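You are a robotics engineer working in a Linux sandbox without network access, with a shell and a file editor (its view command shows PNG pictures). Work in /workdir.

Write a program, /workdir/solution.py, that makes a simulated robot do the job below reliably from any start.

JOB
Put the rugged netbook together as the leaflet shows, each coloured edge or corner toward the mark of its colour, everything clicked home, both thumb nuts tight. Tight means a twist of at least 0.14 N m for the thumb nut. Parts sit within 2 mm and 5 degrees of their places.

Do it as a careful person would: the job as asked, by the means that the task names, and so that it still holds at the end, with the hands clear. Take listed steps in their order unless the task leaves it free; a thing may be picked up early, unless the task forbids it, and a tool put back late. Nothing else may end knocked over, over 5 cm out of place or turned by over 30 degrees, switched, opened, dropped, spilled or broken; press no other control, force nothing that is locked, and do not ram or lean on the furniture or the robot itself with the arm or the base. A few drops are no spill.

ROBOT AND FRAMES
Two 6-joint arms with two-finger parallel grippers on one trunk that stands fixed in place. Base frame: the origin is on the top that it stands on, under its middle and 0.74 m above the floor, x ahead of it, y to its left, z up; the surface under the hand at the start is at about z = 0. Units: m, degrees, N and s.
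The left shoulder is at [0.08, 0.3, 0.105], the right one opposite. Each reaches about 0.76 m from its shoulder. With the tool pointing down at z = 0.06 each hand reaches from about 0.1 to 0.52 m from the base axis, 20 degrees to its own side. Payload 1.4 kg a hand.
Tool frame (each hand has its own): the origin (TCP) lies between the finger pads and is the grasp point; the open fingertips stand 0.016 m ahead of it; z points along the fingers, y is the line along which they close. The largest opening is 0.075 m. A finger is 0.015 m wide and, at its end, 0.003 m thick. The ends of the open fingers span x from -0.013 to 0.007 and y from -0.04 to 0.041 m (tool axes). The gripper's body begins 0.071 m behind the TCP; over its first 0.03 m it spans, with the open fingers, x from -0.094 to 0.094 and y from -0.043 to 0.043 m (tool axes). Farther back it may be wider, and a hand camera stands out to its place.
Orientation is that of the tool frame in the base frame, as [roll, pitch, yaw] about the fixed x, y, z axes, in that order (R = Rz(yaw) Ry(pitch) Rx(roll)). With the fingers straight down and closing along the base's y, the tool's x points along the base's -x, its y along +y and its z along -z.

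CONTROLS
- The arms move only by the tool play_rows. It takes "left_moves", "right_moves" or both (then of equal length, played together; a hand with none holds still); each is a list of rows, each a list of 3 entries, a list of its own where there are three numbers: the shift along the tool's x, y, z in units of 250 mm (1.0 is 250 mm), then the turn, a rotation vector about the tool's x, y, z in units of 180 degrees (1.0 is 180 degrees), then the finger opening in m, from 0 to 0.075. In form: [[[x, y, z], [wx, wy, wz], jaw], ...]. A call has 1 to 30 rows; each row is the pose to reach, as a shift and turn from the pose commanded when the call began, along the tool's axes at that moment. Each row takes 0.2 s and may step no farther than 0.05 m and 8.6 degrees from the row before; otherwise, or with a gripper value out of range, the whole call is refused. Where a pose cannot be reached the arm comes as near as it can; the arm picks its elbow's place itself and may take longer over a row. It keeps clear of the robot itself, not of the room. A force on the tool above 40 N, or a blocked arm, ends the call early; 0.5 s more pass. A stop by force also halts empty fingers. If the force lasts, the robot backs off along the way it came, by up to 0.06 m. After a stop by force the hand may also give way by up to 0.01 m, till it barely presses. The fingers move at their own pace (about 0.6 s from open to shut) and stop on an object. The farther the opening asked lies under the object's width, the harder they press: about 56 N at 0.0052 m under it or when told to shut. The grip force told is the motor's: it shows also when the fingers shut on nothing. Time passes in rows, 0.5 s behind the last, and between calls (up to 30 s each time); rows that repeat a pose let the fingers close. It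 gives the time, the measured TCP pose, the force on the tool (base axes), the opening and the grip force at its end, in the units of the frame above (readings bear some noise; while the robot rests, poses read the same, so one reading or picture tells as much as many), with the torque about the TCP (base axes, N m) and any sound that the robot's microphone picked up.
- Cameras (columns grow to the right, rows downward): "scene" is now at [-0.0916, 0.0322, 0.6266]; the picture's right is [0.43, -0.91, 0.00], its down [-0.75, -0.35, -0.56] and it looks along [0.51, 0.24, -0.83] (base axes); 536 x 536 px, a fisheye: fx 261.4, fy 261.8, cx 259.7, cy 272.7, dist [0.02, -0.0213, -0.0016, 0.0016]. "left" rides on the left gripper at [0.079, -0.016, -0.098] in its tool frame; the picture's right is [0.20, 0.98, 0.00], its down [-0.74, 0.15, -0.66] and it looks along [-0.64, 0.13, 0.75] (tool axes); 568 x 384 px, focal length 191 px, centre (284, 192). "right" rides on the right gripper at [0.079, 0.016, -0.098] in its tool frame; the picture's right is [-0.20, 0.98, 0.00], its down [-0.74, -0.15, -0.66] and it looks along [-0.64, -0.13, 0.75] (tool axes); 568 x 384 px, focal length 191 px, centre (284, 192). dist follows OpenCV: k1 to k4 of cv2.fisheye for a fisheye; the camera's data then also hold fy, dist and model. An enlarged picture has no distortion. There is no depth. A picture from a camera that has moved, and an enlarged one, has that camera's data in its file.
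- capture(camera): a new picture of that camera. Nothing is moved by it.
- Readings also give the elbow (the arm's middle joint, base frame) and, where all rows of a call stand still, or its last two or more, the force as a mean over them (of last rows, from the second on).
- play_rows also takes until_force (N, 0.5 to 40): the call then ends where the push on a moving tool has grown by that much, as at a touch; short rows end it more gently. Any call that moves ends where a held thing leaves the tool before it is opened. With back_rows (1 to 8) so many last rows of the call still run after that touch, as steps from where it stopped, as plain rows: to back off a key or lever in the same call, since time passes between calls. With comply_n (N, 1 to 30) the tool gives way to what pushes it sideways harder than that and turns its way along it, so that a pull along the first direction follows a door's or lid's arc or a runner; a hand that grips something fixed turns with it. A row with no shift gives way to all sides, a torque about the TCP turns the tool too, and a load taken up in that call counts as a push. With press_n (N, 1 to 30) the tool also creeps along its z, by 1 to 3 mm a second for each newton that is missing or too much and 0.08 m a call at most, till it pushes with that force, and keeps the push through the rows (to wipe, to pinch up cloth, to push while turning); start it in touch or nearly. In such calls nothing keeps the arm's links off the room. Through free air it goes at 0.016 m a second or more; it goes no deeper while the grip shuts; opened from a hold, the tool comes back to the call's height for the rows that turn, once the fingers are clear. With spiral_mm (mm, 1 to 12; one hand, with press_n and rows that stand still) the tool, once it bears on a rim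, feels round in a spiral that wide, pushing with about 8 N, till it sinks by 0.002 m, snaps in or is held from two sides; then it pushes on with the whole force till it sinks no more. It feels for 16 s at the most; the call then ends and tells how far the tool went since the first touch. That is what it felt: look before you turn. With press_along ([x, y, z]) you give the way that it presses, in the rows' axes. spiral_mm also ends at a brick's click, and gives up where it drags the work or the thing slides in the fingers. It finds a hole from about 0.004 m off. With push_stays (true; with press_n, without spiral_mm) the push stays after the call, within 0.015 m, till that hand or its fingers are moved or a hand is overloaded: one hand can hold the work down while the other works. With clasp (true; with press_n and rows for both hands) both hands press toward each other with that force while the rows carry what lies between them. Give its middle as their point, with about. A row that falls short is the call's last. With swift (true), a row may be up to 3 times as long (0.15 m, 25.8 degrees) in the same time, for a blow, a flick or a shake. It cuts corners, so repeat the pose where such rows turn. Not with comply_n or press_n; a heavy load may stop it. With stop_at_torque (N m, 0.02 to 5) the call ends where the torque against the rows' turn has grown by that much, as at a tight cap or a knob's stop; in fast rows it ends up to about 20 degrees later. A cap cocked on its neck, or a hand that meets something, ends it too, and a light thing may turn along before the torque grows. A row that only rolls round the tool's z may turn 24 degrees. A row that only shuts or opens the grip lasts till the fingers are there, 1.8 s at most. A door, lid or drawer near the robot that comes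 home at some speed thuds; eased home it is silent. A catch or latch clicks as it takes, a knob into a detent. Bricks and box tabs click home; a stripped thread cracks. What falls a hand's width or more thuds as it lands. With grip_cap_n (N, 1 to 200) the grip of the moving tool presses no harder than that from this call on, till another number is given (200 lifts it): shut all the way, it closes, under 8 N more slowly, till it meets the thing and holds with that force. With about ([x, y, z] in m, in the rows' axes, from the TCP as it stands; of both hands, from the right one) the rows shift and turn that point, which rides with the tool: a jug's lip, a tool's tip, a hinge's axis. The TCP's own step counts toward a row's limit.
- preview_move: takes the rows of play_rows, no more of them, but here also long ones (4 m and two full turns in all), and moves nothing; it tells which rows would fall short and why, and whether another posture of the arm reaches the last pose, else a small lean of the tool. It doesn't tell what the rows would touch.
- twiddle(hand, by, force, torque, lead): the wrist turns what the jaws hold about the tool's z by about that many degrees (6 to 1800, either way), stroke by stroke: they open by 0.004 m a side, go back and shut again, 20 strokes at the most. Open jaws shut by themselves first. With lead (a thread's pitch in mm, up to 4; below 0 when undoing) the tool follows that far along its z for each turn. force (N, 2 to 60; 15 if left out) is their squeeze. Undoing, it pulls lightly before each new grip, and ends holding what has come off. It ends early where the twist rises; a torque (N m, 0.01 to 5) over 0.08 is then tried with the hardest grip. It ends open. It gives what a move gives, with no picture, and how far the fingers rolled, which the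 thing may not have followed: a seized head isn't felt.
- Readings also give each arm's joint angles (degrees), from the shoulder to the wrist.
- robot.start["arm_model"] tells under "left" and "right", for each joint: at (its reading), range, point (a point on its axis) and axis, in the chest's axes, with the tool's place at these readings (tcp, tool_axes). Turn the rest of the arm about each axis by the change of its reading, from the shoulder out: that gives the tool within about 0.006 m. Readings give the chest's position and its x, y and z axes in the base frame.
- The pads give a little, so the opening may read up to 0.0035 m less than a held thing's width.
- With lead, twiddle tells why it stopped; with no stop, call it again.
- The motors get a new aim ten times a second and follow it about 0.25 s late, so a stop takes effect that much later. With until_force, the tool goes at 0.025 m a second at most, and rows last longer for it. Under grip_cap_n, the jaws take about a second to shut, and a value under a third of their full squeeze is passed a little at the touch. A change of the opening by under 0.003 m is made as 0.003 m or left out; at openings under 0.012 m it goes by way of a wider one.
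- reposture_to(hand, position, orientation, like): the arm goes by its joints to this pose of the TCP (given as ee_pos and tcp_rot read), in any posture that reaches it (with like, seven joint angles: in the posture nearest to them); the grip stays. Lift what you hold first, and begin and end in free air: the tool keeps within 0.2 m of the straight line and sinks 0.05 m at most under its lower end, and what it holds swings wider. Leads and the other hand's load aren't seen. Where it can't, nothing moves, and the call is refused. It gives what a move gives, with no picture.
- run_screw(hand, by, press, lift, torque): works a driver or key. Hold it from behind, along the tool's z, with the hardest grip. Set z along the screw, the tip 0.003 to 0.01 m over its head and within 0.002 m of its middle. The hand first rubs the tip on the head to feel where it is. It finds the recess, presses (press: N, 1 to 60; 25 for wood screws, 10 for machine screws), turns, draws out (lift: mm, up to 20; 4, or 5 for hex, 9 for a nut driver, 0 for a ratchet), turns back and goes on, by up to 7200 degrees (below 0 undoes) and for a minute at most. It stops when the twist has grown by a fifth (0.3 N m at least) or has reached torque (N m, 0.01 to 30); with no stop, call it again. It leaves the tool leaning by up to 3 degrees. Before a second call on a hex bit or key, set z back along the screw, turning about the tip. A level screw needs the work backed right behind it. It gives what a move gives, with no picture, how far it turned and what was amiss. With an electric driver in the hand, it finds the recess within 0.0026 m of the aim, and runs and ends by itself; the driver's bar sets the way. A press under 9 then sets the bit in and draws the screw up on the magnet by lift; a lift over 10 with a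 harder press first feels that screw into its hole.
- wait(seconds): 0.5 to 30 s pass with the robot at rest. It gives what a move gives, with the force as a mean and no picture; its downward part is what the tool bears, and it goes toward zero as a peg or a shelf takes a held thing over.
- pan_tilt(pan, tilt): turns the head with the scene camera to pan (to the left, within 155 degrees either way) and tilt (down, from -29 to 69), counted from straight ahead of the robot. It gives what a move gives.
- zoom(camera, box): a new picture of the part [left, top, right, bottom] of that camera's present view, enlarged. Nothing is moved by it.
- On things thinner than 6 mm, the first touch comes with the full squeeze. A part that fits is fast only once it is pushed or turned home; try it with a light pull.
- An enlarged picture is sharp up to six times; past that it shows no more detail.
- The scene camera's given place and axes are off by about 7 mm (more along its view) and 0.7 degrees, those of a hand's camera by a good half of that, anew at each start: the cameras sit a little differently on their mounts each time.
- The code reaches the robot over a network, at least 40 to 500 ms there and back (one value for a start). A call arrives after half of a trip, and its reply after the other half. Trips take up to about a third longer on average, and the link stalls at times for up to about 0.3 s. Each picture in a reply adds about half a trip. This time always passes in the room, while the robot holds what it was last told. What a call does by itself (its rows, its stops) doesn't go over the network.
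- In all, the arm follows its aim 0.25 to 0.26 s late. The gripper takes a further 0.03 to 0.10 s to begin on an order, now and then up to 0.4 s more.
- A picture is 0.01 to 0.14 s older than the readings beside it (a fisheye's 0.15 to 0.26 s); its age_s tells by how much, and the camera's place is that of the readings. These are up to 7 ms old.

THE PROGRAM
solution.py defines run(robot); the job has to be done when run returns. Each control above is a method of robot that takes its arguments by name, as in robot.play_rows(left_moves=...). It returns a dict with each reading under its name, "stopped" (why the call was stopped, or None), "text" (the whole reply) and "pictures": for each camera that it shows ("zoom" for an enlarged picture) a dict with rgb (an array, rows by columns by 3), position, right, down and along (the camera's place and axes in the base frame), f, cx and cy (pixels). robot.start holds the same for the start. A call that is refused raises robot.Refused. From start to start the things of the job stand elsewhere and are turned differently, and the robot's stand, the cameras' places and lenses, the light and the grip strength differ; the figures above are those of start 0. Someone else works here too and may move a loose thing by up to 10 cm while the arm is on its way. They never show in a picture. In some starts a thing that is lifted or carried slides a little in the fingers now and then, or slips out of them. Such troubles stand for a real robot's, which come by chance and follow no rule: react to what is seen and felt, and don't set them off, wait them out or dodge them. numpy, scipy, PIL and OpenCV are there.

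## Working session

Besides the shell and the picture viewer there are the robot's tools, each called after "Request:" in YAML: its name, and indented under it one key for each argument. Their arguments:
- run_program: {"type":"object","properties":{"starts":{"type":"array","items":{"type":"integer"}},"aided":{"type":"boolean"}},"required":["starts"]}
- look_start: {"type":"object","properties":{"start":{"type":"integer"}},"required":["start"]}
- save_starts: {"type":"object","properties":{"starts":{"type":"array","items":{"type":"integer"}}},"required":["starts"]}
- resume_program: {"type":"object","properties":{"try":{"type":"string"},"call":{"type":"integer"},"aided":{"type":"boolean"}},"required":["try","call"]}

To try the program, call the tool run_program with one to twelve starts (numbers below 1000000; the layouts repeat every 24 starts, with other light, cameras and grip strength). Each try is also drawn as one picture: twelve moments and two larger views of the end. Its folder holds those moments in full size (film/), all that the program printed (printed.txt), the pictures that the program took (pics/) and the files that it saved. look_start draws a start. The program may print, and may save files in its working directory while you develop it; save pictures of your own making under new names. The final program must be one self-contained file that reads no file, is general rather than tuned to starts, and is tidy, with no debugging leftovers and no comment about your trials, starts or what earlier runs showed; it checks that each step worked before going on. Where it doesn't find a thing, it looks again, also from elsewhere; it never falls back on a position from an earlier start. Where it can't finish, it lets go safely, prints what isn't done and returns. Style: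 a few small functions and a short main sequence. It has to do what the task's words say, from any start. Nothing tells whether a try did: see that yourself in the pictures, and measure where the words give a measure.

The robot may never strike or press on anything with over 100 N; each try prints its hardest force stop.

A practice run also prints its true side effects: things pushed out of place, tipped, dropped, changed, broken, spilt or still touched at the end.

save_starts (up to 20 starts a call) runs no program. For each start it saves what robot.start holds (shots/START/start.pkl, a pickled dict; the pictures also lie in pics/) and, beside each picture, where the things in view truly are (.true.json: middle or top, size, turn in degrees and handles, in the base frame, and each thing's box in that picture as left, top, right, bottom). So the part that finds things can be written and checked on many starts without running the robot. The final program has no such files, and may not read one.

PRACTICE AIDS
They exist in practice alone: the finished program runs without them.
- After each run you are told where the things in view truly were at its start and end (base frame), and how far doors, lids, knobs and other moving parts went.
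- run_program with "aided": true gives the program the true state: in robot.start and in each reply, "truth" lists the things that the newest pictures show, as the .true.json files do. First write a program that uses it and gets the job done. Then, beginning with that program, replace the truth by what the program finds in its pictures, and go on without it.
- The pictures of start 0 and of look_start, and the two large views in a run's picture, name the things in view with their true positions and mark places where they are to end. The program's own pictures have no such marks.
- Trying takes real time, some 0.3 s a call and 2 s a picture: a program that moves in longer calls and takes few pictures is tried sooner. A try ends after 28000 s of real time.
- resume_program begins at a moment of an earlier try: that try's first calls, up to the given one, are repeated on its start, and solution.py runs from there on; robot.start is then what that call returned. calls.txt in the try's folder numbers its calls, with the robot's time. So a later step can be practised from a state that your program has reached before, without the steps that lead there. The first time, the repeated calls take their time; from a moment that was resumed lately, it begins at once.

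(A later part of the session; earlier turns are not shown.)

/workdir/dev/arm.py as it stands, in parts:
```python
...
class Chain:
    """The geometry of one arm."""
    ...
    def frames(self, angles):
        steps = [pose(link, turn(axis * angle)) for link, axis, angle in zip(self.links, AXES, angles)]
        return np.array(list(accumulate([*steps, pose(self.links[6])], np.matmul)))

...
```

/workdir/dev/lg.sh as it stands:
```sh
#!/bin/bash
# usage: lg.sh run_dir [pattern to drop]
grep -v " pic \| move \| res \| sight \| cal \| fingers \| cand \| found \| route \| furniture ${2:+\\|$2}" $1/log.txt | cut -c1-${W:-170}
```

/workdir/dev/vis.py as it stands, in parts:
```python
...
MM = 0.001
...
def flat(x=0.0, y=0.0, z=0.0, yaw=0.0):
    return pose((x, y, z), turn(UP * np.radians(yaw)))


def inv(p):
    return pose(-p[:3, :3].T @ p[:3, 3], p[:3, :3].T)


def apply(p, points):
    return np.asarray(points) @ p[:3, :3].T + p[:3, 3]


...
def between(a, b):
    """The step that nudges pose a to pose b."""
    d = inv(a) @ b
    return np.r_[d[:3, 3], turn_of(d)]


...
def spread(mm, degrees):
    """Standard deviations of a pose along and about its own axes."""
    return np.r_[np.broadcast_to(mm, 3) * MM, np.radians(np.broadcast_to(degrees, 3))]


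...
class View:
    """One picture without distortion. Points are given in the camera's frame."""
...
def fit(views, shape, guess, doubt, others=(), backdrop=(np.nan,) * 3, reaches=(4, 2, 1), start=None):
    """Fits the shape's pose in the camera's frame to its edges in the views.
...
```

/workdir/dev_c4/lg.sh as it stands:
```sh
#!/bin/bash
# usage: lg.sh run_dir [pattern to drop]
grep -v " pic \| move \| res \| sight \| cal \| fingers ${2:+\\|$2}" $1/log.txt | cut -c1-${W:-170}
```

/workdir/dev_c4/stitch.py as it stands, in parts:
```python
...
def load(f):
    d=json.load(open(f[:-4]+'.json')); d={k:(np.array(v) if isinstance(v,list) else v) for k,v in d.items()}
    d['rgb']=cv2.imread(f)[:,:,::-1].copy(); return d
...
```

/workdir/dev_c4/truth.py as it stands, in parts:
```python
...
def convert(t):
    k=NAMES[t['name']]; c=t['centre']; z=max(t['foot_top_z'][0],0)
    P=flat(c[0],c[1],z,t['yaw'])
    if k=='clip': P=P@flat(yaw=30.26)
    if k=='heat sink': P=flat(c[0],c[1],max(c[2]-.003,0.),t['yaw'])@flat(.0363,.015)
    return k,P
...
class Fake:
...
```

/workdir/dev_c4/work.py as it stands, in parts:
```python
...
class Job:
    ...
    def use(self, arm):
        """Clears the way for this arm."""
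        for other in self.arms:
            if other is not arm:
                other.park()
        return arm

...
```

View /workdir/tmp/m0.png

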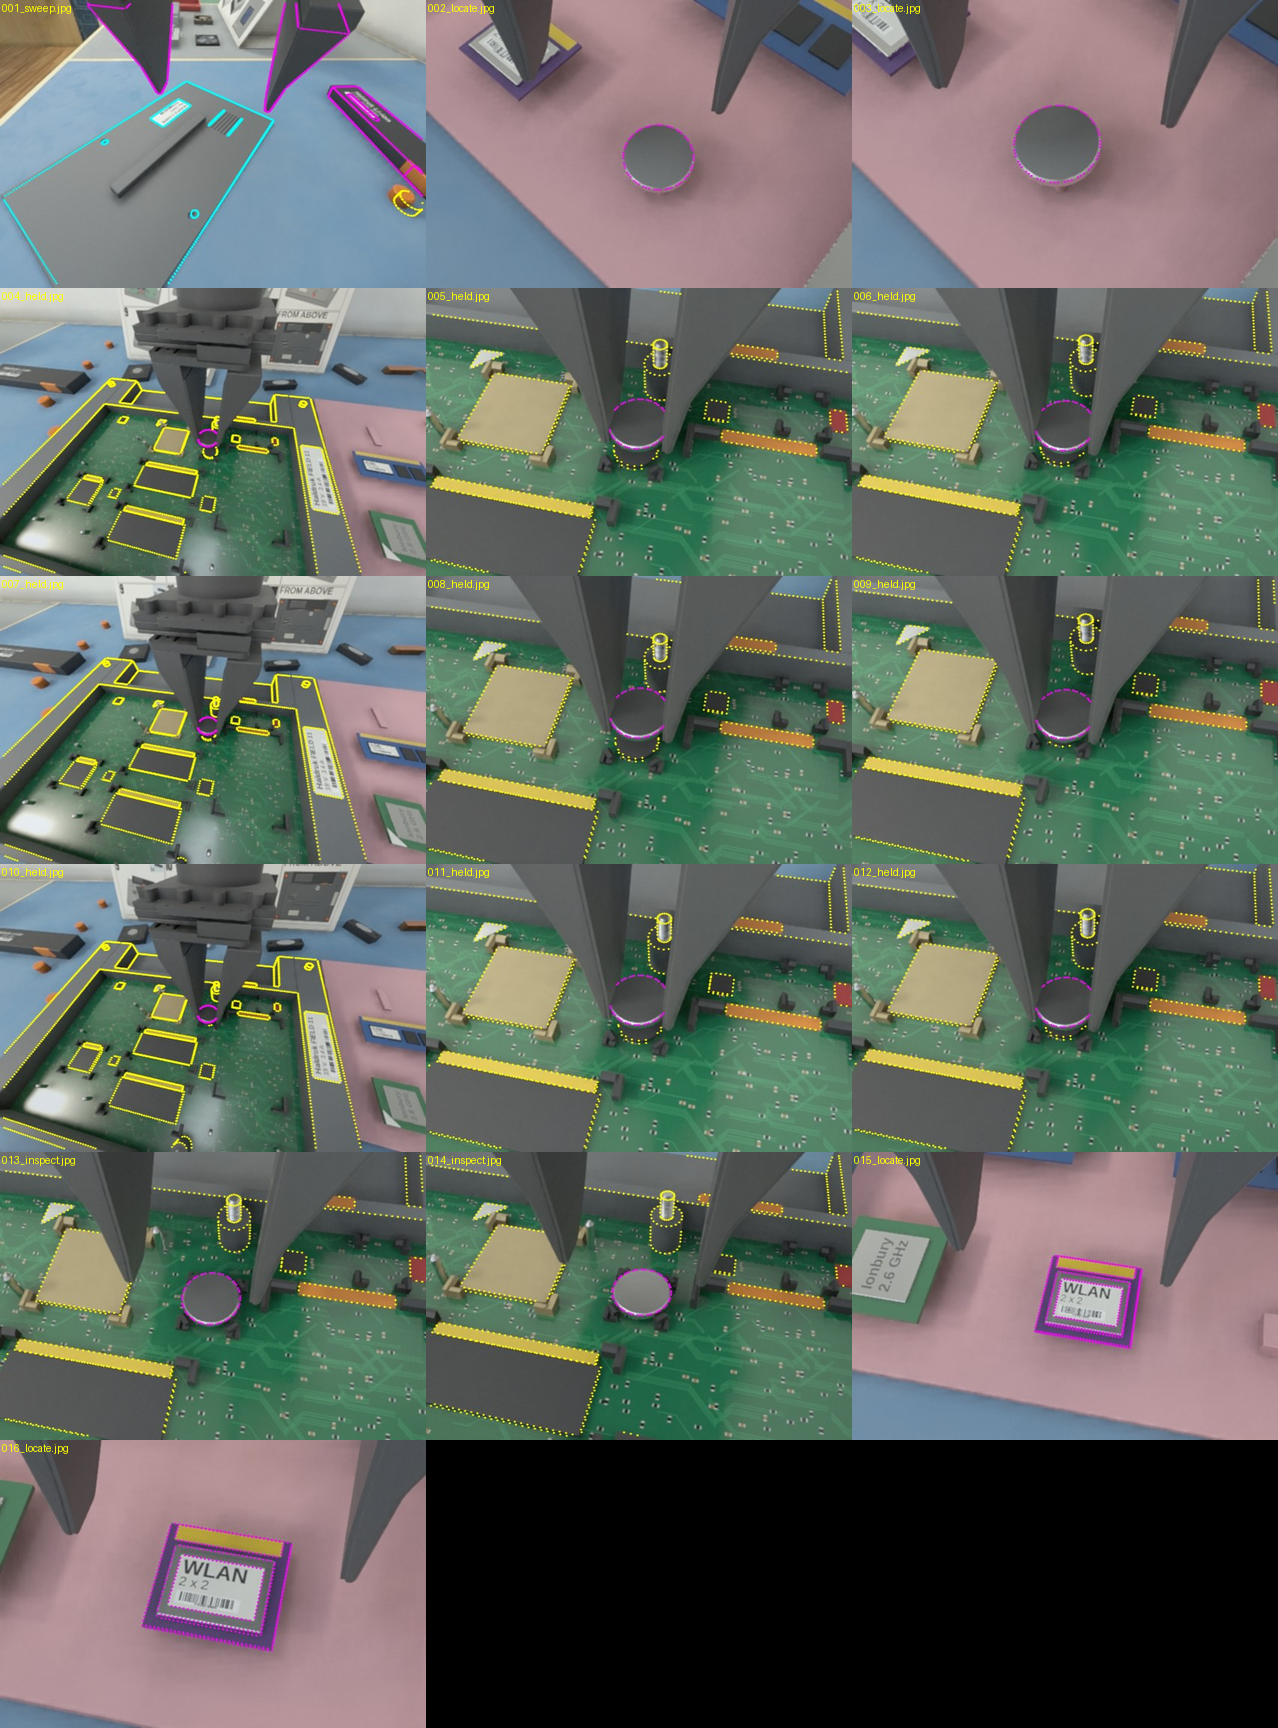

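```bash
cd /workdir/dev; grep -h " locate " ../runs/021_start*/log.txt | grep -v pic | cut -c1-140; grep -h " pic .* inspect\|CHECK" ../runs/021_start{0,1,8,18}/log.txt | cut -c1-80 | tr '\n' ';'; head -c 900 ../shots/0/pics/000_scene.true.json
```

```text
255/332 locate speaker 0.99 [-1.89 -0.34  0.89  0.81  0.29  0.77] [141.87  53.44   0.89]
293/383 locate speaker 0.76 [ 4.9  -1.75 -0.8   0.02 -0.25 -0.07] [469.89 161.98  -0.8 ]
295/385 locate speaker 0.85 [ 0.66 -0.72 -0.14 -0.08 -0.1  -0.18] [469.65 161.03  -0.94]
331/433 locate inlet 0.96 [ 4.15  4.32 -2.1   0.36 -0.05  1.26] [480.6  -34.56  -2.1 ]
642/789 locate disk 0.95 [  3.53 -13.71  -1.32   0.32   0.26  -1.71] [506.66 403.73  -1.32]
645/792 locate disk 0.86 [-0.08  1.54  0.14  0.17 -0.04  0.12] [506.64 405.27  -1.17]
710/881 locate foot 0.99 [ 4.09  4.45 -0.28 -0.17  0.09  0.  ] [322.8  328.63  -0.28]
803/1024 locate foot 1.00 [-1.88 -2.95  0.29 -0.01  0.06  0.  ] [572.85 489.81   0.3 ]
192/271 locate coin cell 0.93 [-6.3  -7.48  2.68 -0.02 -0.11 -0.  ] [ 223.23 -139.35   14.68]
195/274 locate coin cell 0.93 [-1.86  1.25  0.28 -0.07  0.04 -0.  ] [ 221.   -139.19   14.96]
292/427 locate wireless card 0.87 [ 7.56 -3.78  3.88 -0.35 -0.23  0.38] [222.97 -77.31  15.88]
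295/430 locate wireless card 0.87 [ 0.83 -1.21  0.45 -0.24 -0.26 -0.27] [221.76 -78.12  16.35]
475/691 locate memory 0.90 [ 7.23 -2.48  2.72  0.64 -0.53  0.83] [293.04 -28.18  14.72]
478/694 locate memory 0.82 [ 2.25 -1.77  0.53  0.52 -0.28 -0.58] [291.25 -30.42  15.25]
569/807 locate memory 0.98 [ 0.12 -0.07 -2.86  0.14 -0.56  0.4 ] [ 289.9  -130.98    9.13]
660/938 locate memory 0.97 [ 3.39 -1.02  8.29  0.62 -0.68 -0.33] [ 285.83 -135.63   17.42]
662/941 locate memory 0.86 [ 0.8  -1.04  1.13  0.36 -0.53 -0.37] [ 284.77 -136.4    18.55]
190/250 locate cover 0.91 [ 4.04  2.54  0.7   0.46 -0.52 -0.9 ] [202.9  520.4    0.72]
260/338 locate nut 0.86 [-4.13 -0.85 -1.34 -0.    0.05 -0.  ] [ 313.64 -311.21   -1.34]
168/238 locate fan 0.99 [ 0.73  0.49 -2.51  0.09  0.03 -0.25] [484.97 278.68  -2.51]
209/295 locate processor 0.96 [ 2.77 -2.54  2.01 -0.24  0.04  0.56] [217.34 -69.35  14.01]
302/432 locate clip 0.87 [ 9.33  2.18 -3.71 -0.   -0.14  0.44] [ 200.3  -253.06    8.29]
304/435 locate clip 0.78 [-0.37 -0.67 -0.59  0.02 -0.07  0.52] [ 200.73 -252.43    7.69]
405/605 locate battery 0.94 [ 2.13  1.88 -2.27  0.1  -0.15 -0.56] [436.75 447.3   -2.27]
285/374 pic 10 inspect;285/374 CHECK speaker 0.69 -0.29 False;324/426 pic 16 inspect;324/426 CHECK speaker 0.61 0.19 False;383/507 pic 21 inspect;683/841 pic 38 inspect;683/841 CHECK disk 0.64 0.20 False;748/945 pic 43 inspect;748/945 CHECK foot 0.43 1.29 False;761/964 pic 44 inspect;761/964 CHECK foot 0.77 0.97 True;847/1100 pic 51 inspect;847/1100 CHECK foot 0.28 -0.46 False;854/1108 pic 52 inspect;873/1138 pic 53 inspect;873/1138 CHECK foot 0.64 0.64 False;887/1156 pic 54 inspect;887/1156 CHECK foot 0.50 0.52 False;912/1187 pic 55 inspect;270/401 pic 13 inspect;270/401 CHECK coin cell 2.05 5.25 False;286/419 pic 14 inspect;286/419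 CHECK coin cell 3.03 3.57 True;354/545 pic 23 inspect;354/545 CHECK wireless card 0.51 2.93 False;363/555 pic 24 inspect;385/579 pic 25 inspect;385/579 CHECK wireless card 1.61 2.67 False;400/597 pic 26 inspect;400/597 CHECK wireless card 1.56 2.47 False;429/627 pic 27 inspect;466/682 pic 31 inspect;466/682 CHECK wireless card 0.37 1.08 True;531/772 pic 37 inspect;531/772 CHECK memory 0.52 2.64 False;549/790 pic 38 inspect;549/790 CHECK memory 0.10 1.14 True;202/286 pic 5 inspect;202/286 CHECK fan 0.70 -0.35 False;246/358 pic 10 inspect;246/358 CHECK processor 0.46 0.56 False;382/584 pic 19 inspect;382/584 CHECK clip 0.60 -1.16 True;458/679 pic 25 inspect;458/679 CHECK battery 4.04 7.53 False;491/713 pic 26 inspect;234/313 pic 5 inspect;234/313 CHECK cover 0.83 0.04 False;300/394 pic 10 inspect;324/416 pic 11 inspect;465/620 pic 12 inspect;570/767 pic 13 inspect;{"time_s": 0.0, "things": [{"name": "processor", "centre": [0.176, -0.091, 0.014], "size": [0.035, 0.035, 0.003], "yaw": 7.0, "tilt": 0, "foot_top_z": [0.012, 0.015], "box": [342, 343, 358, 360]}, {"name": "blower fan", "centre": [0.487, 0.285, 0.006], "size": [0.05, 0.05, 0.011], "yaw": 106.0, "tilt": 0, "foot_top_z": [0.0, 0.011], "box": [257, 218, 274, 231]}, {"name": "copper heat sink", "centre": [0.374, -0.286, 0.009], "size": [0.134, 0.071, 0.011], "yaw": 82.0, "tilt": 3, "foot_top_z": [0.0, 0.018], "box": [402, 300, 443, 336]}, {"name": "slim disk", "centre": [0.499, 0.421, 0.005], "size": [0.054, 0.078, 0.009], "yaw": 0.0, "tilt": 0, "foot_top_z": [0.0, 0.009], "box": [219, 203, 243, 220]}, {"name": "charging inlet", "centre": [0.479, -0.025, 0.006], "size": [0.014, 0.016, 0.012], "yaw": -136.0, "tilt": 0, "foot_top_z": [0.0, 0.012]}, {"name": "speaker", "centre": [0.139, 0.057, 
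```

```bash
cd /workdir/dev; cat > an021.py <<'E'
from main import *
import re,truth,ast
np.set_printoptions(precision=2,suppress=True,linewidth=200)
for st in (0,1,8,18):
    rows={'left':[],'right':[]}
    for line in open(f'/workdir/runs/021_start{st}/log.txt'):
        w=line.split()
        if len(w)>3 and w[1]=='move':
            v=np.array([ast.literal_eval(x) for x in re.findall(r'\[[^\]]*\]',line)]); rows[w[2]].append((int(w[3]),v))
    for side in rows:
        ch=Chain(truth.Fake(st).start,side); R=[v for e,v in rows[side] if e]
        if len(R)<25: continue
        print(st,side,len(R))
        R=np.array(R); at,d,miss,way,play,sag=[R[:,i] for i in range(6)]
        lead=sag+way*play+miss
        fr=np.array([ch.frames(np.radians(a)) for a in at])
        for j in range(6):
            m=(np.abs(d[:,j])>.3)&(np.abs(miss[:,j])<2.5)
            # gravity levers: mass at wrist, mass at gripper
            ax=fr[:,j,:3,:3]@AXES[j]
            pts=[fr[:,2,:3,3],fr[:,3,:3,3],np.array([apply(f,[.03,0,.11]) for f in fr[:,6]])]
            g=sum(mm*(np.cross(p-fr[:,j,:3,3],[0,0,-9.81])*ax).sum(1) for p,mm,jj in zip(pts,(1.2,.8,1.0),(2,3,6)) if jj>j)
            A=np.c_[np.ones(len(R)),way[:,j],g,way[:,j]*np.abs(g)]
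            out=[]
            for cols in ([0,1],[0,1,2],[0,1,2,3]):
                c=np.linalg.lstsq(A[m][:,cols],lead[m,j],rcond=None)[0]; r=lead[m,j]-A[m][:,cols]@c
                out.append(f'{c} sd {1.48*np.median(np.abs(r)):.2f}')
            print(' ',j,m.sum(),'now %.2f'%(1.48*np.median(np.abs(miss[m,j]))),'g %.1f..%.1f'%(g.min(),g.max()),*out,sep=' | ')
E
python an021.py
```

```text
0 left 107
  | 0 | 52 | now 0.18 | g 0.0..0.0 | [0.05 0.43] sd 0.16 | [0.05 0.43 0.  ] sd 0.16 | [0.05 0.43 0.   0.  ] sd 0.16
  | 1 | 82 | now 0.64 | g 1.4..11.6 | [-0.39  1.49] sd 1.24 | [-0.02  1.51 -0.05] sd 1.17 | [-0.39  0.89 -0.01  0.08] sd 1.12
  | 2 | 77 | now 0.46 | g 3.8..5.0 | [-0.42  1.03] sd 0.47 | [ 1.    1.   -0.32] sd 0.39 | [ 0.69  2.01 -0.26 -0.23] sd 0.41
  | 3 | 79 | now 0.24 | g -0.3..0.6 | [0.03 0.82] sd 0.24 | [0.03 0.82 0.08] sd 0.23 | [ 0.03  0.82  0.09 -0.01] sd 0.23
  | 4 | 59 | now 0.19 | g -0.2..0.4 | [0.23 1.23] sd 0.49 | [ 0.29  1.11 -1.97] sd 0.43 | [ 0.29  1.03 -1.69  0.98] sd 0.42
  | 5 | 48 | now 0.23 | g -0.0..0.0 | [-0.02  0.76] sd 0.20 | [-0.01  0.76 18.42] sd 0.21 | [ -0.01   0.87  34.91 -81.  ] sd 0.19
1 left 81
  | 0 | 38 | now 0.25 | g 0.0..0.0 | [0.31 0.61] sd 0.53 | [0.31 0.61 0.  ] sd 0.53 | [0.31 0.61 0.   0.  ] sd 0.53
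  | 1 | 47 | now 0.41 | g 0.9..11.2 | [0.45 1.22] sd 0.54 | [-0.45  0.95  0.13] sd 0.56 | [-0.52  0.39  0.12  0.09] sd 0.49
  | 2 | 52 | now 0.45 | g 3.5..4.7 | [-1.06  1.85] sd 0.51 | [-0.1   1.81 -0.22] sd 0.51 | [ 7.85 -7.02 -2.    1.99] sd 0.51
  | 3 | 59 | now 0.33 | g -0.6..0.3 | [0.35 1.25] sd 0.43 | [0.41 1.17 1.07] sd 0.58 | [ 0.41  1.44  2.88 -2.9 ] sd 0.33
  | 4 | 35 | now 0.15 | g -0.1..0.3 | [0.18 1.13] sd 0.30 | [ 0.2   1.12 -0.22] sd 0.27 | [0.22 0.95 0.29 1.73] sd 0.30
  | 5 | 34 | now 0.12 | g -0.0..0.0 | [-0.04  0.66] sd 0.16 | [0.   0.66 8.75] sd 0.18 | [ 0.    0.57  8.28 18.63] sd 0.14
8 left 50
  | 0 | 20 | now 0.16 | g 0.0..0.0 | [0.02 0.36] sd 0.15 | [0.02 0.36 0.  ] sd 0.15 | [0.02 0.36 0.   0.  ] sd 0.15
  | 1 | 30 | now 0.60 | g 1.6..9.6 | [-0.19  1.24] sd 0.75 | [ 0.36  1.29 -0.08] sd 0.74 | [-0.13  0.11 -0.03  0.17] sd 0.51
  | 2 | 27 | now 0.24 | g 4.2..4.5 | [-0.19  0.87] sd 0.17 | [ 3.94  0.87 -0.95] sd 0.23 | [ 8.35 -4.44 -1.97  1.23] sd 0.19
  | 3 | 31 | now 0.16 | g -0.1..0.1 | [-0.03  0.86] sd 0.18 | [-0.2   0.8  -2.86] sd 0.19 | [-0.19  0.82 -2.88 -0.23] sd 0.19
  | 4 | 29 | now 0.22 | g -0.1..0.2 | [-0.16  1.1 ] sd 0.43 | [-0.06  0.97 -2.19] sd 0.25 | [-0.04  0.85 -1.76  1.62] sd 0.23
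  | 5 | 18 | now 0.18 | g -0.0..0.0 | [0.06 0.8 ] sd 0.10 | [ 0.07  0.8  26.94] sd 0.13 | [ 0.07  0.78 45.38 35.5 ] sd 0.12
8 right 32
  | 0 | 11 | now 0.13 | g 0.0..0.0 | [-0.07  0.38] sd 0.05 | [-0.07  0.38  0.  ] sd 0.05 | [-0.07  0.38  0.    0.  ] sd 0.05
  | 1 | 19 | now 0.58 | g 3.6..11.3 | [-0.11  1.14] sd 0.44 | [-0.06  1.14 -0.01] sd 0.42 | [-0.19  0.67  0.01  0.06] sd 0.33
  | 2 | 21 | now 0.50 | g 3.5..4.7 | [-0.24  0.94] sd 0.52 | [ 1.24  0.88 -0.34] sd 0.54 | [ 2.35 -0.42 -0.59  0.29] sd 0.45
  | 3 | 20 | now 0.34 | g -0.5..0.2 | [-0.01  0.77] sd 0.26 | [-0.01  0.76  0.06] sd 0.25 | [-0.06  0.88  0.25 -0.56] sd 0.24
  | 4 | 15 | now 0.21 | g -0.3..0.1 | [0.08 0.69] sd 0.15 | [ 0.02  0.67 -0.39] sd 0.11 | [ 0.02  0.69 -0.38 -0.12] sd 0.12
  | 5 | 10 | now 0.18 | g -0.0..0.0 | [-0.05  0.61] sd 0.12 | [-0.05  0.61 -2.1 ] sd 0.12 | [ -0.04   0.64 -20.84 -38.78] sd 0.13
18 left 28
  | 0 | 20 | now 0.10 | g 0.0..0.0 | [-0.    0.34] sd 0.11 | [-0.    0.34  0.  ] sd 0.11 | [-0.    0.34  0.    0.  ] sd 0.11
  | 1 | 25 | now 0.55 | g 1.7..8.9 | [-0.28  0.78] sd 0.63 | [ 0.31  0.86 -0.11] sd 0.57 | [-0.19 -0.05 -0.04  0.15] sd 0.47
  | 2 | 26 | now 0.21 | g 4.0..4.5 | [-0.15  0.77] sd 0.17 | [-1.77  0.77  0.37] sd 0.21 | [-4.19  3.76  0.93 -0.69] sd 0.19
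  | 3 | 20 | now 0.13 | g -0.1..0.1 | [0.07 0.67] sd 0.19 | [0.07 0.67 0.03] sd 0.19 | [0.07 0.58 0.13 1.  ] sd 0.16
  | 4 | 23 | now 0.16 | g -0.1..0.1 | [0.07 0.82] sd 0.19 | [ 0.12  0.86 -2.03] sd 0.15 | [ 0.11  0.82 -2.11  0.58] sd 0.13
  | 5 | 21 | now 0.15 | g -0.0..0.0 | [0.03 0.66] sd 0.18 | [  0.02   0.62 -17.04] sd 0.18 | [   0.03    0.58 8190.89 8213.71] sd 0.15
```

```bash
cd /workdir/dev; cat > an021b.py <<'E'
from main import *
import re,truth,ast
import matplotlib; matplotlib.use('Agg')
E
python an021b.py; cat > an021b.py <<'E'
from main import *
import re,truth,ast
W,H=380,260; canvas=np.full((H*4,W*5,3),255,np.uint8)
for n,(st,side) in enumerate([(0,'left'),(1,'left'),(8,'left'),(8,'right'),(18,'left')]):
    R=[]
    for line in open(f'/workdir/runs/021_start{st}/log.txt'):
        w=line.split()
        if len(w)>3 and w[1]=='move' and w[2]==side and w[3]=='1':
            R.append(np.array([ast.literal_eval(x) for x in re.findall(r'\[[^\]]*\]',line)]))
    ch=Chain(truth.Fake(st).start,side); R=np.array(R); at,d,miss,way,play,sag=[R[:,i] for i in range(6)]
    lead=sag+way*play+miss; fr=np.array([ch.frames(np.radians(a)) for a in at])
    for row,j in enumerate((1,2,3,4)):
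        ax=fr[:,j,:3,:3]@AXES[j]
        pts=[fr[:,2,:3,3],fr[:,3,:3,3],np.array([apply(f,[.03,0,.11]) for f in fr[:,6]])]
        g=sum(mm*(np.cross(p-fr[:,j,:3,3],[0,0,-9.81])*ax).sum(1) for p,mm,jj in zip(pts,(1.2,.8,1.0),(2,3,6)) if jj>j)
        lo,hi=[(0,12),(3,5.5),(-.7,.7),(-.4,.4)][row]
        for v in range(-4,5): y=int(row*H+H/2-v*H/9); cv2.line(canvas,(n*W,y),(n*W+W-10,y),(200,200,200) if v else (0,0,0))
        for k in range(len(R)):
            if abs(d[k,j])>.3: cv2.circle(canvas,(int(n*W+(g[k]-lo)/(hi-lo)*(W-10)),int(row*H+H/2-np.clip(lead[k,j],-4.4,4.4)*H/9)),4 if abs(d[k,j])>2 else 2,(0,0,255) if way[k,j]>0 else (255,0,0),-1)
cv2.imwrite('/workdir/tmp/m0.png',canvas)
E
python an021b.py
```

```text
Traceback (most recent call last):
  File "/workdir/dev/an021b.py", line 3, in <module>
    import matplotlib; matplotlib.use('Agg')
    ^^^^^^^^^^^^^^^^^
ModuleNotFoundError: No module named 'matplotlib'
```

View /workdir/tmp/m0.png

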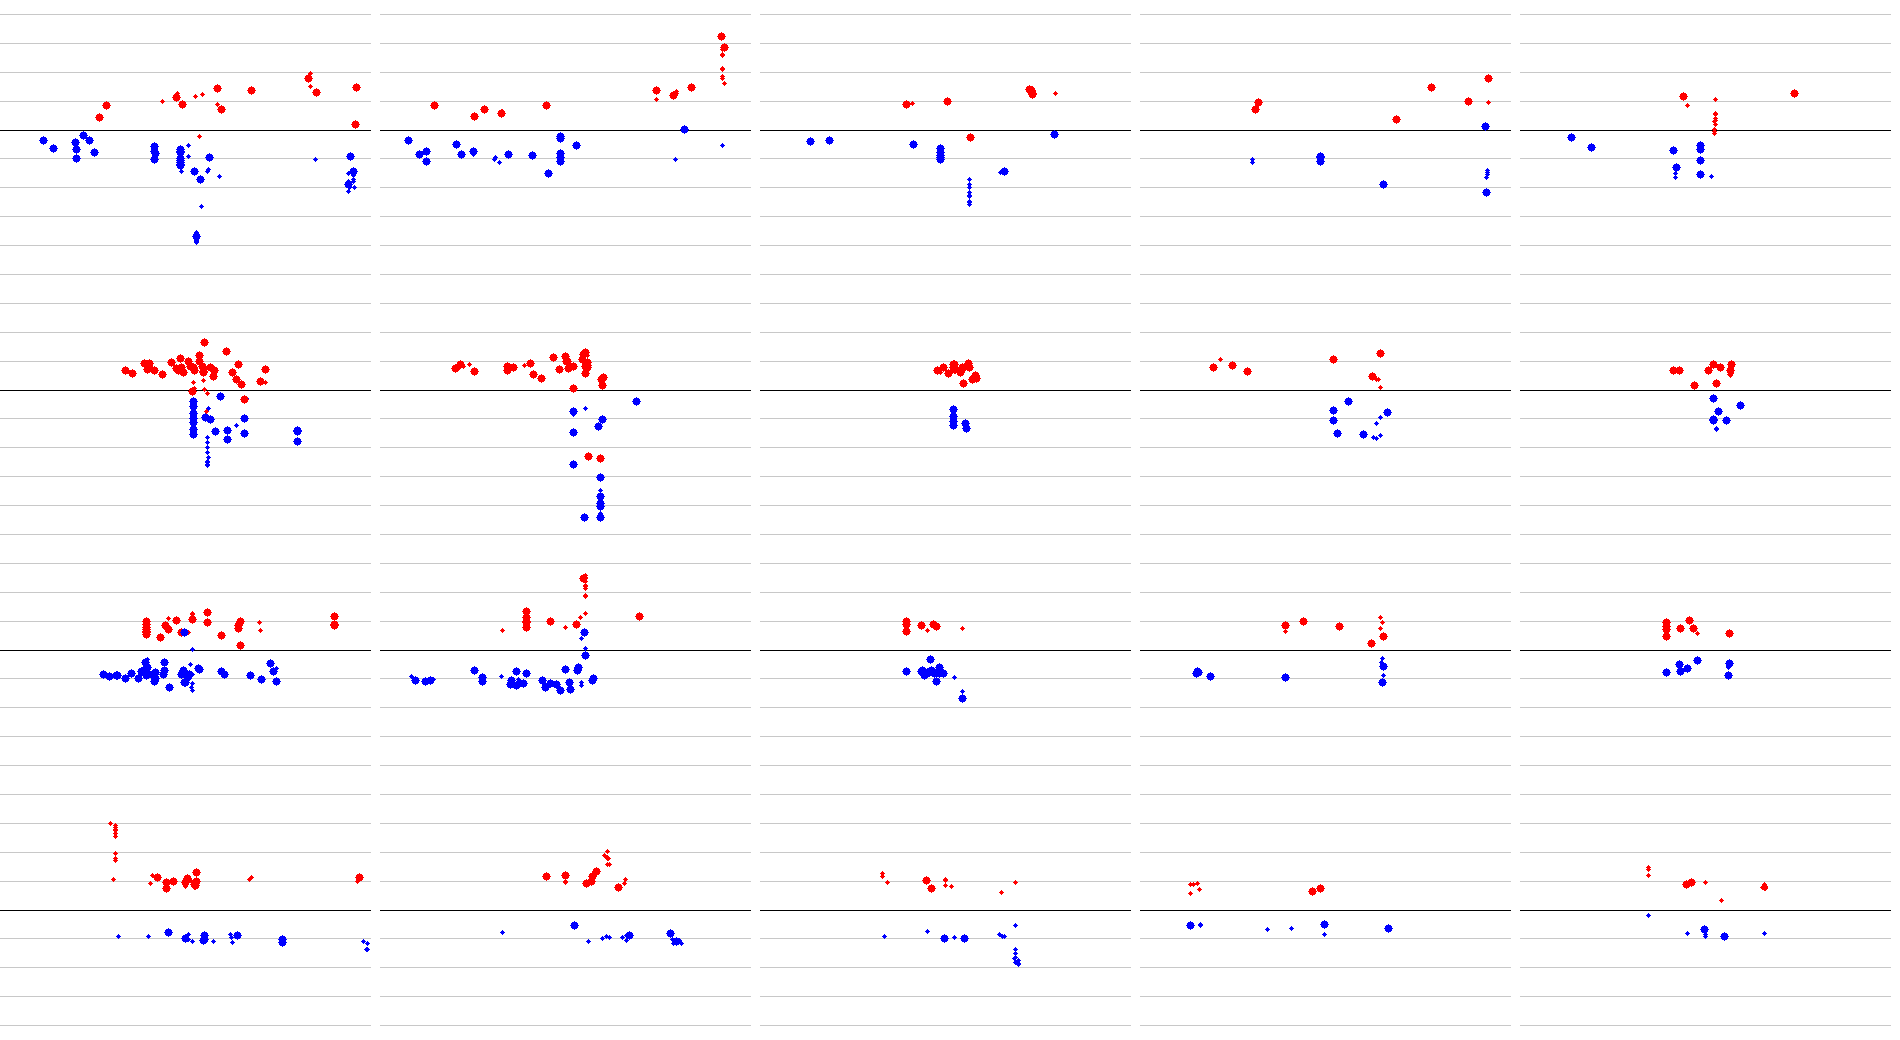

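```bash
cd /workdir/dev; cat > off.py <<'E'
from main import *
from tools import draw
import json,glob,re,pickle,os
from PIL import Image
np.set_printoptions(precision=2,suppress=True,linewidth=200)
def pic(path):
    d=json.load(open(path[:-4]+'.json')); d['rgb']=np.array(Image.open(path).convert('RGB')); return d
_c={}
def rawpath(run,ov):
    if run not in _c: _c[run]={f:cv2.resize(cv2.imread(f)[::-1,::-1],(71,48),interpolation=cv2.INTER_AREA).mean(2).ravel() for f in glob.glob(f'/workdir/runs/{run}/pics/*.png')}
    o=cv2.resize(cv2.imread(glob.glob(f'/workdir/runs/{run}/ov/{ov:03d}_*.jpg')[0]),(71,48),interpolation=cv2.INTER_AREA).astype(float).mean(2).ravel()
    return max(_c[run],key=lambda f:np.corrcoef(_c[run][f]**.6,o)[0,1])
def netbook(run):
    w=[float(x) for x in re.findall(r'-?\d+\.?\d*',[l for l in open(f'/workdir/runs/{run}/log.txt') if ' N [' in l][0].split(' N ')[1])]
    return flat(w[0]*MM,w[1]*MM,w[2]*MM,w[3])
def view_net(run,ov):
    v=View(pic(rawpath(run,ov))); v.blind=[]; N=netbook(run)
    best=max((fit([v],NETBOOK,inv(v.told)@N,spread(15,4),reaches=(10,8,6,4,2,1,1),start=inv(v.told)@N@flat(x,y,z)) for x,y,z in product((-.012,0,.012),(-.012,0,.012),(-.006,.006))),key=lambda f:f[1])
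    return v,fit([v],NETBOOK,best[0],spread(15,4),reaches=(1,1,.6,.6))[0],best[1]
E
cat > an021c.py <<'E'
from off import *
cases=[('021_start1',14,4),('021_start1',13,4),('021_start1',25,5),('021_start1',26,5),('021_start1',27,5),('021_start1',31,5),('021_start1',23,5),('021_start1',38,6),('021_start1',37,6),('021_start8',5,0),('021_start8',10,1),('021_start0',10,8),('021_start0',16,9),('021_start0',38,11),('021_start0',43,16),('021_start0',44,16),('021_start0',51,17),('021_start0',52,17),('021_start0',54,17),('021_start18',13,13),('021_start18',10,13)]
out=[]
for run,ov,s in cases:
    v,net,sh=view_net(run,ov); out.append((run,ov,s,v,net))
    seat=SEATS[s]; g=net@seat.place; t=(2,2,.01 if KINDS[seat.kind].turns>2 else 4)
    r=[]
    for dz in (2,10):
        p,share,cov=fit([v],SHAPES[seat.kind],g,spread((dz*2,dz*2,dz),t),[(NETBOOK,net)],reaches=(3,2,1,.6,.6))
        r+=['%.2f'%share,between(g,p)*U,'sd %.1f'%(cov[2,2]**.5*1e3)]
    print(run[-7:],ov,seat.kind,'%.2f'%sh,*r)
pickle.dump(out,open('/workdir/tmp/insp.pkl','wb'))
E
python an021c.py; W=140 dev=1 ./lg.sh ../runs/021_start1 | awk -F/ '$1>644' | head -40
```

```text
_start1 14 coin cell 0.76 0.98 [ 0.06 -0.34  0.17  0.54  0.2  -0.  ] sd 1.2 0.98 [ 0.09 -0.51  0.38  0.43  0.18  0.  ] sd 1.5
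_start1 13 coin cell 0.72 0.98 [-0.33 -0.19  1.38  0.36  0.35  0.  ] sd 1.2 0.98 [-0.18 -0.67  2.4  -0.23  0.22  0.  ] sd 1.4
_start1 25 wireless card 0.65 0.83 [ 0.82 -0.78  1.82 -0.01 -0.61 -0.11] sd 0.7 0.83 [ 1.01 -0.95  2.23 -0.17 -0.9  -0.13] sd 0.7
_start1 26 wireless card 0.67 0.84 [ 0.89 -0.78  1.8   0.25 -0.36 -0.03] sd 0.7 0.83 [ 1.06 -0.95  2.15  0.08 -0.58 -0.04] sd 0.7
_start1 27 wireless card 0.79 0.88 [ 0.59 -0.33  2.37  1.31  0.09  0.07] sd 1.3 0.88 [ 0.96 -1.15  5.82  0.47 -0.35 -0.05] sd 1.7
_start1 31 wireless card 0.62 0.93 [ 0.56  0.06  0.6   0.41  0.61 -0.16] sd 0.5 0.93 [ 0.57  0.04  0.66  0.39  0.58 -0.17] sd 0.5
_start1 23 wireless card 0.66 0.92 [ 0.14 -0.31  2.46 -0.14 -0.27  0.  ] sd 0.5 0.92 [ 0.17 -0.39  2.65 -0.27 -0.36 -0.  ] sd 0.5
_start1 38 memory 0.59 0.92 [-0.02  0.09  0.81  1.04  0.17 -0.18] sd 0.4 0.92 [-0.    0.03  0.91  0.99  0.12 -0.22] sd 0.4
_start1 37 memory 0.49 0.91 [ 0.19 -0.29  2.21  1.18  0.18 -0.25] sd 0.3 0.91 [ 0.21 -0.38  2.36  1.07  0.13 -0.28] sd 0.3
_start8 5 fan 0.72 0.92 [-0.16  0.68 -0.47  0.34 -0.16  0.06] sd 0.4 0.92 [-0.17  0.72 -0.52  0.37 -0.14  0.07] sd 0.4
_start8 10 processor 0.63 0.76 [-0.2   0.14  0.01  0.96 -0.39  0.17] sd 0.5 0.76 [-0.2   0.14  0.02  0.95 -0.38  0.17] sd 0.5
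_start0 10 speaker 0.73 0.81 [-0.06  0.72 -0.47  1.27 -0.4  -0.13] sd 0.6 0.81 [-0.08  0.78 -0.56  1.31 -0.31 -0.08] sd 0.6
_start0 16 speaker 0.70 0.48 [ 0.14 -0.27 -0.62 -0.09 -0.2   0.1 ] sd 0.9 0.56 [ 0.01 -0.32 -0.48 -0.19 -0.05  0.14] sd 1.3
_start0 38 disk 0.72 0.99 [-0.25 -0.64 -0.    0.22 -0.31 -0.09] sd 0.3 0.99 [-0.25 -0.65 -0.    0.22 -0.31 -0.09] sd 0.3
_start0 43 foot 0.83 0.82 [-1.13  0.43  0.3  -0.03 -0.03 -0.  ] sd 1.0 0.81 [-1.11  0.37  0.42 -0.07 -0.03  0.  ] sd 1.1
_start0 44 foot 0.80 0.76 [0.12 0.03 0.51 0.23 0.34 0.  ] sd 0.9 0.79 [ 0.19 -0.01  0.64  0.31  0.21 -0.  ] sd 1.1
_start0 51 foot 0.63 0.93 [-0.18  0.14 -0.4  -0.23  0.26 -0.  ] sd 0.9 0.96 [-0.18  0.12 -0.52 -0.23  0.15  0.  ] sd 1.1
_start0 52 foot 0.90 0.99 [-0.2   0.07 -0.45  0.26  0.15  0.  ] sd 1.5 0.99 [-0.86  0.27 -1.31  0.29  0.26  0.  ] sd 2.3
_start0 54 foot 0.76 0.96 [ 0.17 -0.01  0.24 -0.28  0.64 -0.  ] sd 0.8 0.96 [ 0.24 -0.02  0.34 -0.28  0.63 -0.  ] sd 0.9
start18 13 nut 0.36 0.90 [ 0.23  0.42 -1.22 -0.14  0.12  0.  ] sd 1.2 0.88 [ 0.9   0.99 -2.4   0.24 -0.23 -0.  ] sd 1.4
start18 10 nut 0.25 0.91 [ 2.84  0.77 -1.05  0.39  0.11 -0.  ] sd 1.2 0.95 [ 3.72  0.99 -2.5   0.62 -0.67 -0.  ] sd 1.3
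660/938 search memory 0.03 0.89
660/938 locate memory 0.97 [ 3.39 -1.02  8.29  0.62 -0.68 -0.33] [ 285.83 -135.63   17.42]
662/941 locate memory 0.86 [ 0.8  -1.04  1.13  0.36 -0.53 -0.37] [ 284.77 -136.4    18.55]
665/944 align 0 [ 7.73 -0.41 -0.   -0.92 -1.1   0.22] above 2.61
667/946 align 1 [ 9.44 -3.51  0.   -0.59 -0.98  0.29] above -4.60
670/948 align 2 [ 6.72 -2.54 -0.   -0.68 -0.36  0.23] above 0.07
672/950 align 3 [ 6.33 -3.17  0.   -0.64 -0.26  0.41] above -3.18
674/952 align 4 [ 5.87 -2.56  0.   -0.35 -0.22  0.32] above -4.02
676/954 align 5 [ 4.97 -2.2   0.   -0.43 -0.24  0.25] above -0.45
678/957 align 6 [ 4.59 -3.27  0.   -0.6  -0.26  0.22] above -1.70
680/959 align 7 [ 5.12 -4.15  0.   -0.55 -0.37  0.21] above -3.12
682/960 align 8 [ 3.68 -2.79 -0.   -0.45 -0.27  0.16] above 1.62
684/962 align 9 [ 3.   -2.1  -0.   -0.41 -0.27  0.08] above 3.22
685/963 align 10 [ 2.56 -0.19  0.    0.08  0.28  0.18] above -2.47
687/965 align 11 [ 5.16 -3.66  0.   -0.48 -0.7   0.12] above -2.81
690/967 align 12 [ 4.09 -2.19 -0.   -0.32 -0.3   0.16] above 0.42
691/969 align 13 [ 4.48 -1.89 -0.   -0.32 -0.3   0.26] above 0.43
693/970 align 14 [ 3.75 -3.38  0.   -0.5  -0.42  0.04] above -0.73
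695/971 align 15 [ 3.16 -3.72 -0.   -0.65 -0.41  0.14] above 0.69
697/973 MISHAP the left hand doesn't settle
710/993 netbook [-0.03  0.49  0.    0.    0.   -0.24]
710/993 GAVE UP stop
710/993 END
```

```bash
cd /workdir; awk -F/ '$1>=644 && $1<=676' runs/021_start1/log.txt | grep " move \|align\|=====" | sed 's/, /,/g' | cut -c1-260; awk -F/ '$1>=323 && $1<=342' runs/021_start0/log.txt | grep " move \|align\|=====" | sed 's/, /,/g' | cut -c1-260; grep -B1 -A6 "^t: 4[012]" runs/021_start8/texts.txt | grep "^t:\|left_mean\|left_width\|left_ee" | paste - - - - | cut -c1-150
```

```text
644/921 move right 0 [0.0,-40.0,85.0,-135.0,0.0,0.0] [-10.33,-51.32,4.94,-43.32,0.1,0.33] [-0.38,1.37,-0.15,-0.43,-0.02,0.02] [-1.0,-1.0,1.0,-1.0,1.0,1.0] [0.51,1.2,0.98,0.94,0.75,0.73] [-0.01,-0.19,0.0,-0.22,0.02,-0.01]
644/928 ===== memory left 67.80 strain 4.18 3.98 lean 5.00
654/932 move left 0 [-10.0,11.54,80.13,-91.68,0.0,0.06] [-9.81,52.45,-5.03,42.66,0.51,0.0] [0.23,0.43,-1.8,0.68,-0.6,0.03] [-1.0,1.0,-1.0,1.0,1.0,0.0] [0.41,0.96,0.89,0.99,1.01,0.63] [0.01,-0.06,0.03,-0.08,0.04,0.04]
660/938 move left 1 [-59.31,58.94,17.88,-82.77,2.37,59.14] [-49.08,47.82,-64.06,9.59,1.77,59.11] [1.02,2.35,-3.23,1.69,0.53,-0.37] [-1.0,1.0,1.0,-1.0,1.0,1.0] [0.41,0.96,0.89,0.99,1.01,0.63] [0.01,-0.06,0.03,-0.08,0.04,0.04]
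662/941 move left 1 [-59.74,60.93,14.45,-81.19,2.64,59.23] [0.59,4.27,-7.06,3.24,0.79,-0.28] [0.73,1.76,-4.46,1.54,0.61,-0.36] [1.0,1.0,-1.0,1.0,1.0,-1.0] [0.32,1.04,0.81,0.91,1.07,0.59] [0.11,0.05,-0.08,0.02,0.12,-0.01]
665/944 move left 1 [-59.93,60.06,19.06,-84.66,2.72,59.04] [0.55,0.95,0.0,-1.79,0.72,-0.51] [0.57,0.33,-2.67,1.26,0.47,-0.37] [1.0,1.0,0.0,-1.0,1.0,-1.0] [0.41,1.13,0.89,0.99,1.15,0.63] [0.21,0.15,-0.18,0.12,0.21,-0.06]
665/944 align 0 [ 7.73 -0.41 -0.   -0.92 -1.1   0.22] above 2.61
667/946 move left 1 [-59.93,58.31,23.79,-88.25,2.72,59.04] [0.57,-1.42,2.05,-2.32,0.47,-0.37] [0.54,0.42,-3.09,0.49,0.53,-0.28] [1.0,-1.0,1.0,-1.0,1.0,-1.0] [0.47,1.17,0.89,0.91,1.2,0.68] [0.3,0.2,-0.18,0.23,0.28,-0.12]
667/946 align 1 [ 9.44 -3.51  0.   -0.59 -0.98  0.29] above -4.60
670/948 move left 1 [-59.93,58.31,23.79,-88.25,2.72,59.04] [0.54,0.42,-3.09,0.49,0.53,-0.28] [0.54,0.42,-1.94,0.13,-0.05,-0.31] [1.0,1.0,-1.0,1.0,1.0,-1.0] [0.54,1.12,0.81,0.85,1.26,0.71] [0.38,0.26,-0.28,0.3,0.36,-0.16]
670/948 align 2 [ 6.72 -2.54 -0.   -0.68 -0.36  0.23] above 0.07
672/950 move left 1 [-59.93,58.31,23.79,-88.25,2.76,59.04] [0.54,0.42,-1.94,0.13,0.0,-0.31] [0.49,0.35,-2.57,0.53,-0.05,-0.08] [1.0,1.0,-1.0,1.0,0.0,-1.0] [0.6,1.17,0.89,0.87,1.26,0.75] [0.46,0.32,-0.39,0.32,0.35,-0.21]
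672/950 align 3 [ 6.33 -3.17  0.   -0.64 -0.26  0.41] above -3.18
674/952 move left 1 [-59.93,58.31,23.79,-88.25,2.81,59.12] [0.49,0.35,-2.57,0.53,0.0,0.0] [0.44,0.5,-3.04,1.02,0.1,-0.04] [1.0,1.0,-1.0,1.0,0.0,0.0] [0.64,1.21,0.98,0.87,1.26,0.76] [0.53,0.38,-0.49,0.32,0.35,-0.22]
674/952 align 4 [ 5.87 -2.56  0.   -0.35 -0.22  0.32] above -4.02
676/954 move left 1 [-59.93,58.31,23.79,-88.25,2.71,59.04] [0.44,0.5,-3.04,1.02,0.0,-0.12] [0.38,0.41,-2.04,0.47,-0.02,-0.13] [1.0,1.0,-1.0,1.0,0.0,-1.0] [0.64,1.27,1.06,0.95,1.26,0.76] [0.6,0.45,-0.59,0.42,0.35,-0.22]
676/954 align 5 [ 4.97 -2.2   0.   -0.43 -0.24  0.25] above -0.45
324/424 move left 0 [-57.13,14.15,89.53,-101.8,-0.14,-32.06] [0.0,-1.2,-3.26,4.47,0.0,0.0] [-0.09,-0.27,-0.2,0.13,0.01,0.09] [0.0,-1.0,-1.0,1.0,0.0,0.0] [0.41,1.05,0.79,0.65,0.95,0.73] [0.15,0.12,-0.2,-0.06,-0.04,-0.09]
324/426 ===== inlet left 13.80 strain 4.02 4.31 lean 20.00
331/432 move left 1 [-36.64,59.57,16.91,-95.18,-3.73,-8.82] [20.44,45.01,-72.65,6.83,-3.61,23.3] [-0.09,0.03,-0.91,0.24,-0.06,-0.12] [-1.0,-1.0,1.0,-1.0,1.0,1.0] [0.41,1.05,0.79,0.65,0.95,0.73] [0.15,0.12,-0.2,-0.06,-0.04,-0.09]
334/435 move left 1 [-37.18,57.9,26.08,-103.14,-3.18,-7.1] [-0.63,-1.69,8.41,-7.73,0.41,1.59] [-0.03,-1.06,-0.12,-0.12,-0.12,0.18] [-1.0,-1.0,1.0,-1.0,1.0,1.0] [0.43,1.05,0.71,0.62,0.94,0.71] [0.13,0.12,-0.31,-0.02,-0.05,-0.11]
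334/435 align 0 [ 1.81 -2.45  0.   -1.01 -1.01  0.1 ] above 1.21
335/436 move left 1 [-37.15,56.88,29.59,-106.19,-3.18,-7.1] [0.0,-2.07,3.39,-3.17,-0.12,0.18] [-0.14,-0.76,0.32,-0.42,0.03,0.18] [0.0,-1.0,1.0,-1.0,-1.0,1.0] [0.43,1.13,0.7,0.64,0.93,0.74] [0.13,0.02,-0.32,-0.04,-0.07,-0.08]
335/436 align 1 [-0.45 -1.8  -0.   -0.18 -0.16  0.01] above -0.62
337/438 move left 1 [-37.18,56.88,29.59,-106.19,-3.21,-7.1] [-0.18,-0.76,0.32,-0.42,0.0,0.18] [-0.13,-0.48,-0.2,0.14,-0.08,0.13] [-1.0,-1.0,1.0,-1.0,0.0,1.0] [0.43,1.22,0.74,0.69,0.93,0.74] [0.13,-0.08,-0.27,-0.1,-0.07,-0.08]
337/438 align 2 [-0.88 -1.19 -0.   -0.04  0.09 -0.03] above -0.37
338/439 move left 1 [-37.18,56.88,29.59,-106.19,-3.13,-7.1] [-0.13,-0.48,-0.2,0.14,0.0,0.13] [-0.0,-0.53,-0.09,0.08,-0.08,-0.09] [-1.0,-1.0,-1.0,1.0,0.0,1.0] [0.43,1.27,0.71,0.67,0.93,0.74] [0.13,-0.16,-0.3,-0.08,-0.07,-0.08]
338/439 align 3 [-0.27 -0.23 -0.   -0.05  0.08 -0.13] above -0.27
340/441 move left 1 [-37.18,56.88,29.68,-106.27,-3.18,-7.0] [0.0,-0.53,0.0,0.0,-0.13,0.0] [0.02,-0.56,0.0,0.01,-0.0,0.08] [0.0,-1.0,0.0,0.0,-1.0,0.0] [0.43,1.34,0.71,0.67,0.93,0.74] [0.13,-0.24,-0.3,-0.08,-0.07,-0.08]
340/441 align 4 [ 0.03  0.22 -0.    0.03  0.03  0.  ] above -0.47
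341/442 move left 1 [-37.2,56.88,29.68,-106.28,-3.18,-7.08] [0.0,-0.56,0.0,0.0,0.0,0.0] [-0.14,0.2,-0.8,0.44,0.06,0.02] [0.0,-1.0,0.0,0.0,0.0,0.0] [0.43,1.4,0.71,0.67,0.93,0.74] [0.13,-0.32,-0.3,-0.08,-0.07,-0.08]
341/442 align 5 [-0.09 -1.05  0.    0.11  0.05 -0.09] above 2.61
342/443 move left 0 [-37.07,56.97,30.47,-106.72,-3.24,-7.1] [0.0,0.29,0.0,0.0,0.0,0.0] [-0.09,0.11,0.1,-0.02,-0.01,-0.0] [0.0,1.0,0.0,0.0,0.0,0.0] [0.43,1.38,0.71,0.67,0.93,0.74] [0.13,-0.29,-0.3,-0.08,-0.07,-0.08]
t: 42.6	left_ee_pos: [0.3378, 0.2507, 0.1128]	left_width: 0.075	t: 405.4
left_ee_pos: [0.4301, 0.4526, 0.065]	left_width: 0.0708	t: 408.3	left_ee_pos: [0.4323, 0.4493, 0.0425]
left_width: 0.0648	t: 410.3	left_ee_pos: [0.4332, 0.4497, 0.0335]	left_width: 0.0648
t: 411.6	left_ee_pos: [0.4332, 0.449, 0.034]	left_width: 0.0648	t: 413.4
left_ee_pos: [0.4317, 0.4493, 0.028]	left_mean force: [-2.28, -1.2, 0.63]	left_width: 0.0648	t: 414.6
left_ee_pos: [0.4318, 0.449, 0.0282]	left_mean force: [-2.48, -0.93, 0.5]	left_width: 0.0476	t: 416.1
left_ee_pos: [0.4309, 0.4485, 0.042]	left_width: 0.0476	t: 422.6	left_ee_pos: [0.3893, 0.1534, 0.0762]
left_width: 0.0476	t: 425.6	left_ee_pos: [0.3885, 0.1494, 0.0665]	left_width: 0.0476
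t: 427.6	left_ee_pos: [0.3894, 0.1489, 0.0668]	left_width: 0.0476	t: 429.6
left_ee_pos: [0.3912, 0.149, 0.0669]	left_width: 0.0476		
```

```bash
cd /workdir; grep -n -B22 -A50 "the arm was blocked" runs/021_start1/texts.txt | grep -v "chest\|elbow\|torque\|ft_force\|grip_force\|head" | cut -c1-400 | head -70
```

```text
4664-t: 611.8
4665-left_ee_pos: [0.3243, 0.3001, 0.4415]
4666-left_tcp_rot: [-8.9, 89.6, -9.1]
4669-left_width: 0.04
4671-left_joint angles: [-0.3, -41.1, 0.0, 99.5, 31.2, 89.6, 0.1]
4673-right_ee_pos: [0.191, 0.2032, 0.0482]
4674-right_tcp_rot: [179.0, 20.7, -91.5]
4677-right_width: 0.0288
4679-right_joint angles: [74.6, 51.6, 0.0, 47.7, 60.8, 84.2, -13.0]
4681-right joints allow a turn about the tool's z of: [130.0, -100.0]
4685-stops so far: 1
4686:stopped in row 3 (right hand): the arm was blocked (hand on something outside); the commanded pose is now the measured one
4687-
4688-t: 612.8
4689-left_ee_pos: [0.3243, 0.3, 0.4415]
4690-left_tcp_rot: [-9.0, 89.6, -9.2]
4693-left_width: 0.04
4695-left_joint angles: [-0.3, -41.1, 0.0, 99.5, 31.2, 89.6, 0.1]
4697-right_ee_pos: [0.1923, 0.2056, 0.0616]
4698-right_tcp_rot: [179.2, 21.7, -91.6]
4701-right_width: 0.0288
4703-right_joint angles: [74.5, 51.5, 0.0, 45.0, 62.6, 84.1, -13.0]
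4708-stops so far: 1
4709-
4710-t: 615.6
4711-left_ee_pos: [0.3243, 0.3001, 0.4415]
4712-left_tcp_rot: [-9.1, 89.6, -9.3]
4714-left_mean force: [-0.06, -0.23, 0.14]
4716-left_width: 0.04
4718-left_joint angles: [-0.3, -41.1, 0.0, 99.5, 31.2, 89.6, 0.1]
4720-right_ee_pos: [0.1931, 0.2065, 0.0855]
4721-right_tcp_rot: [179.4, 22.4, -91.5]
4723-right_mean force: [-2.37, -8.56, -2.33]
4725-right_width: 0.0288
4727-right_joint angles: [74.5, 52.6, 0.0, 37.6, 68.2, 84.1, -13.0]
4729-right joints allow a turn about the tool's z of: [130.0, -100.0]
4733-stops so far: 1
4734-
4735-t: 621.1
4736-left_ee_pos: [0.3243, 0.3001, 0.4414]
```

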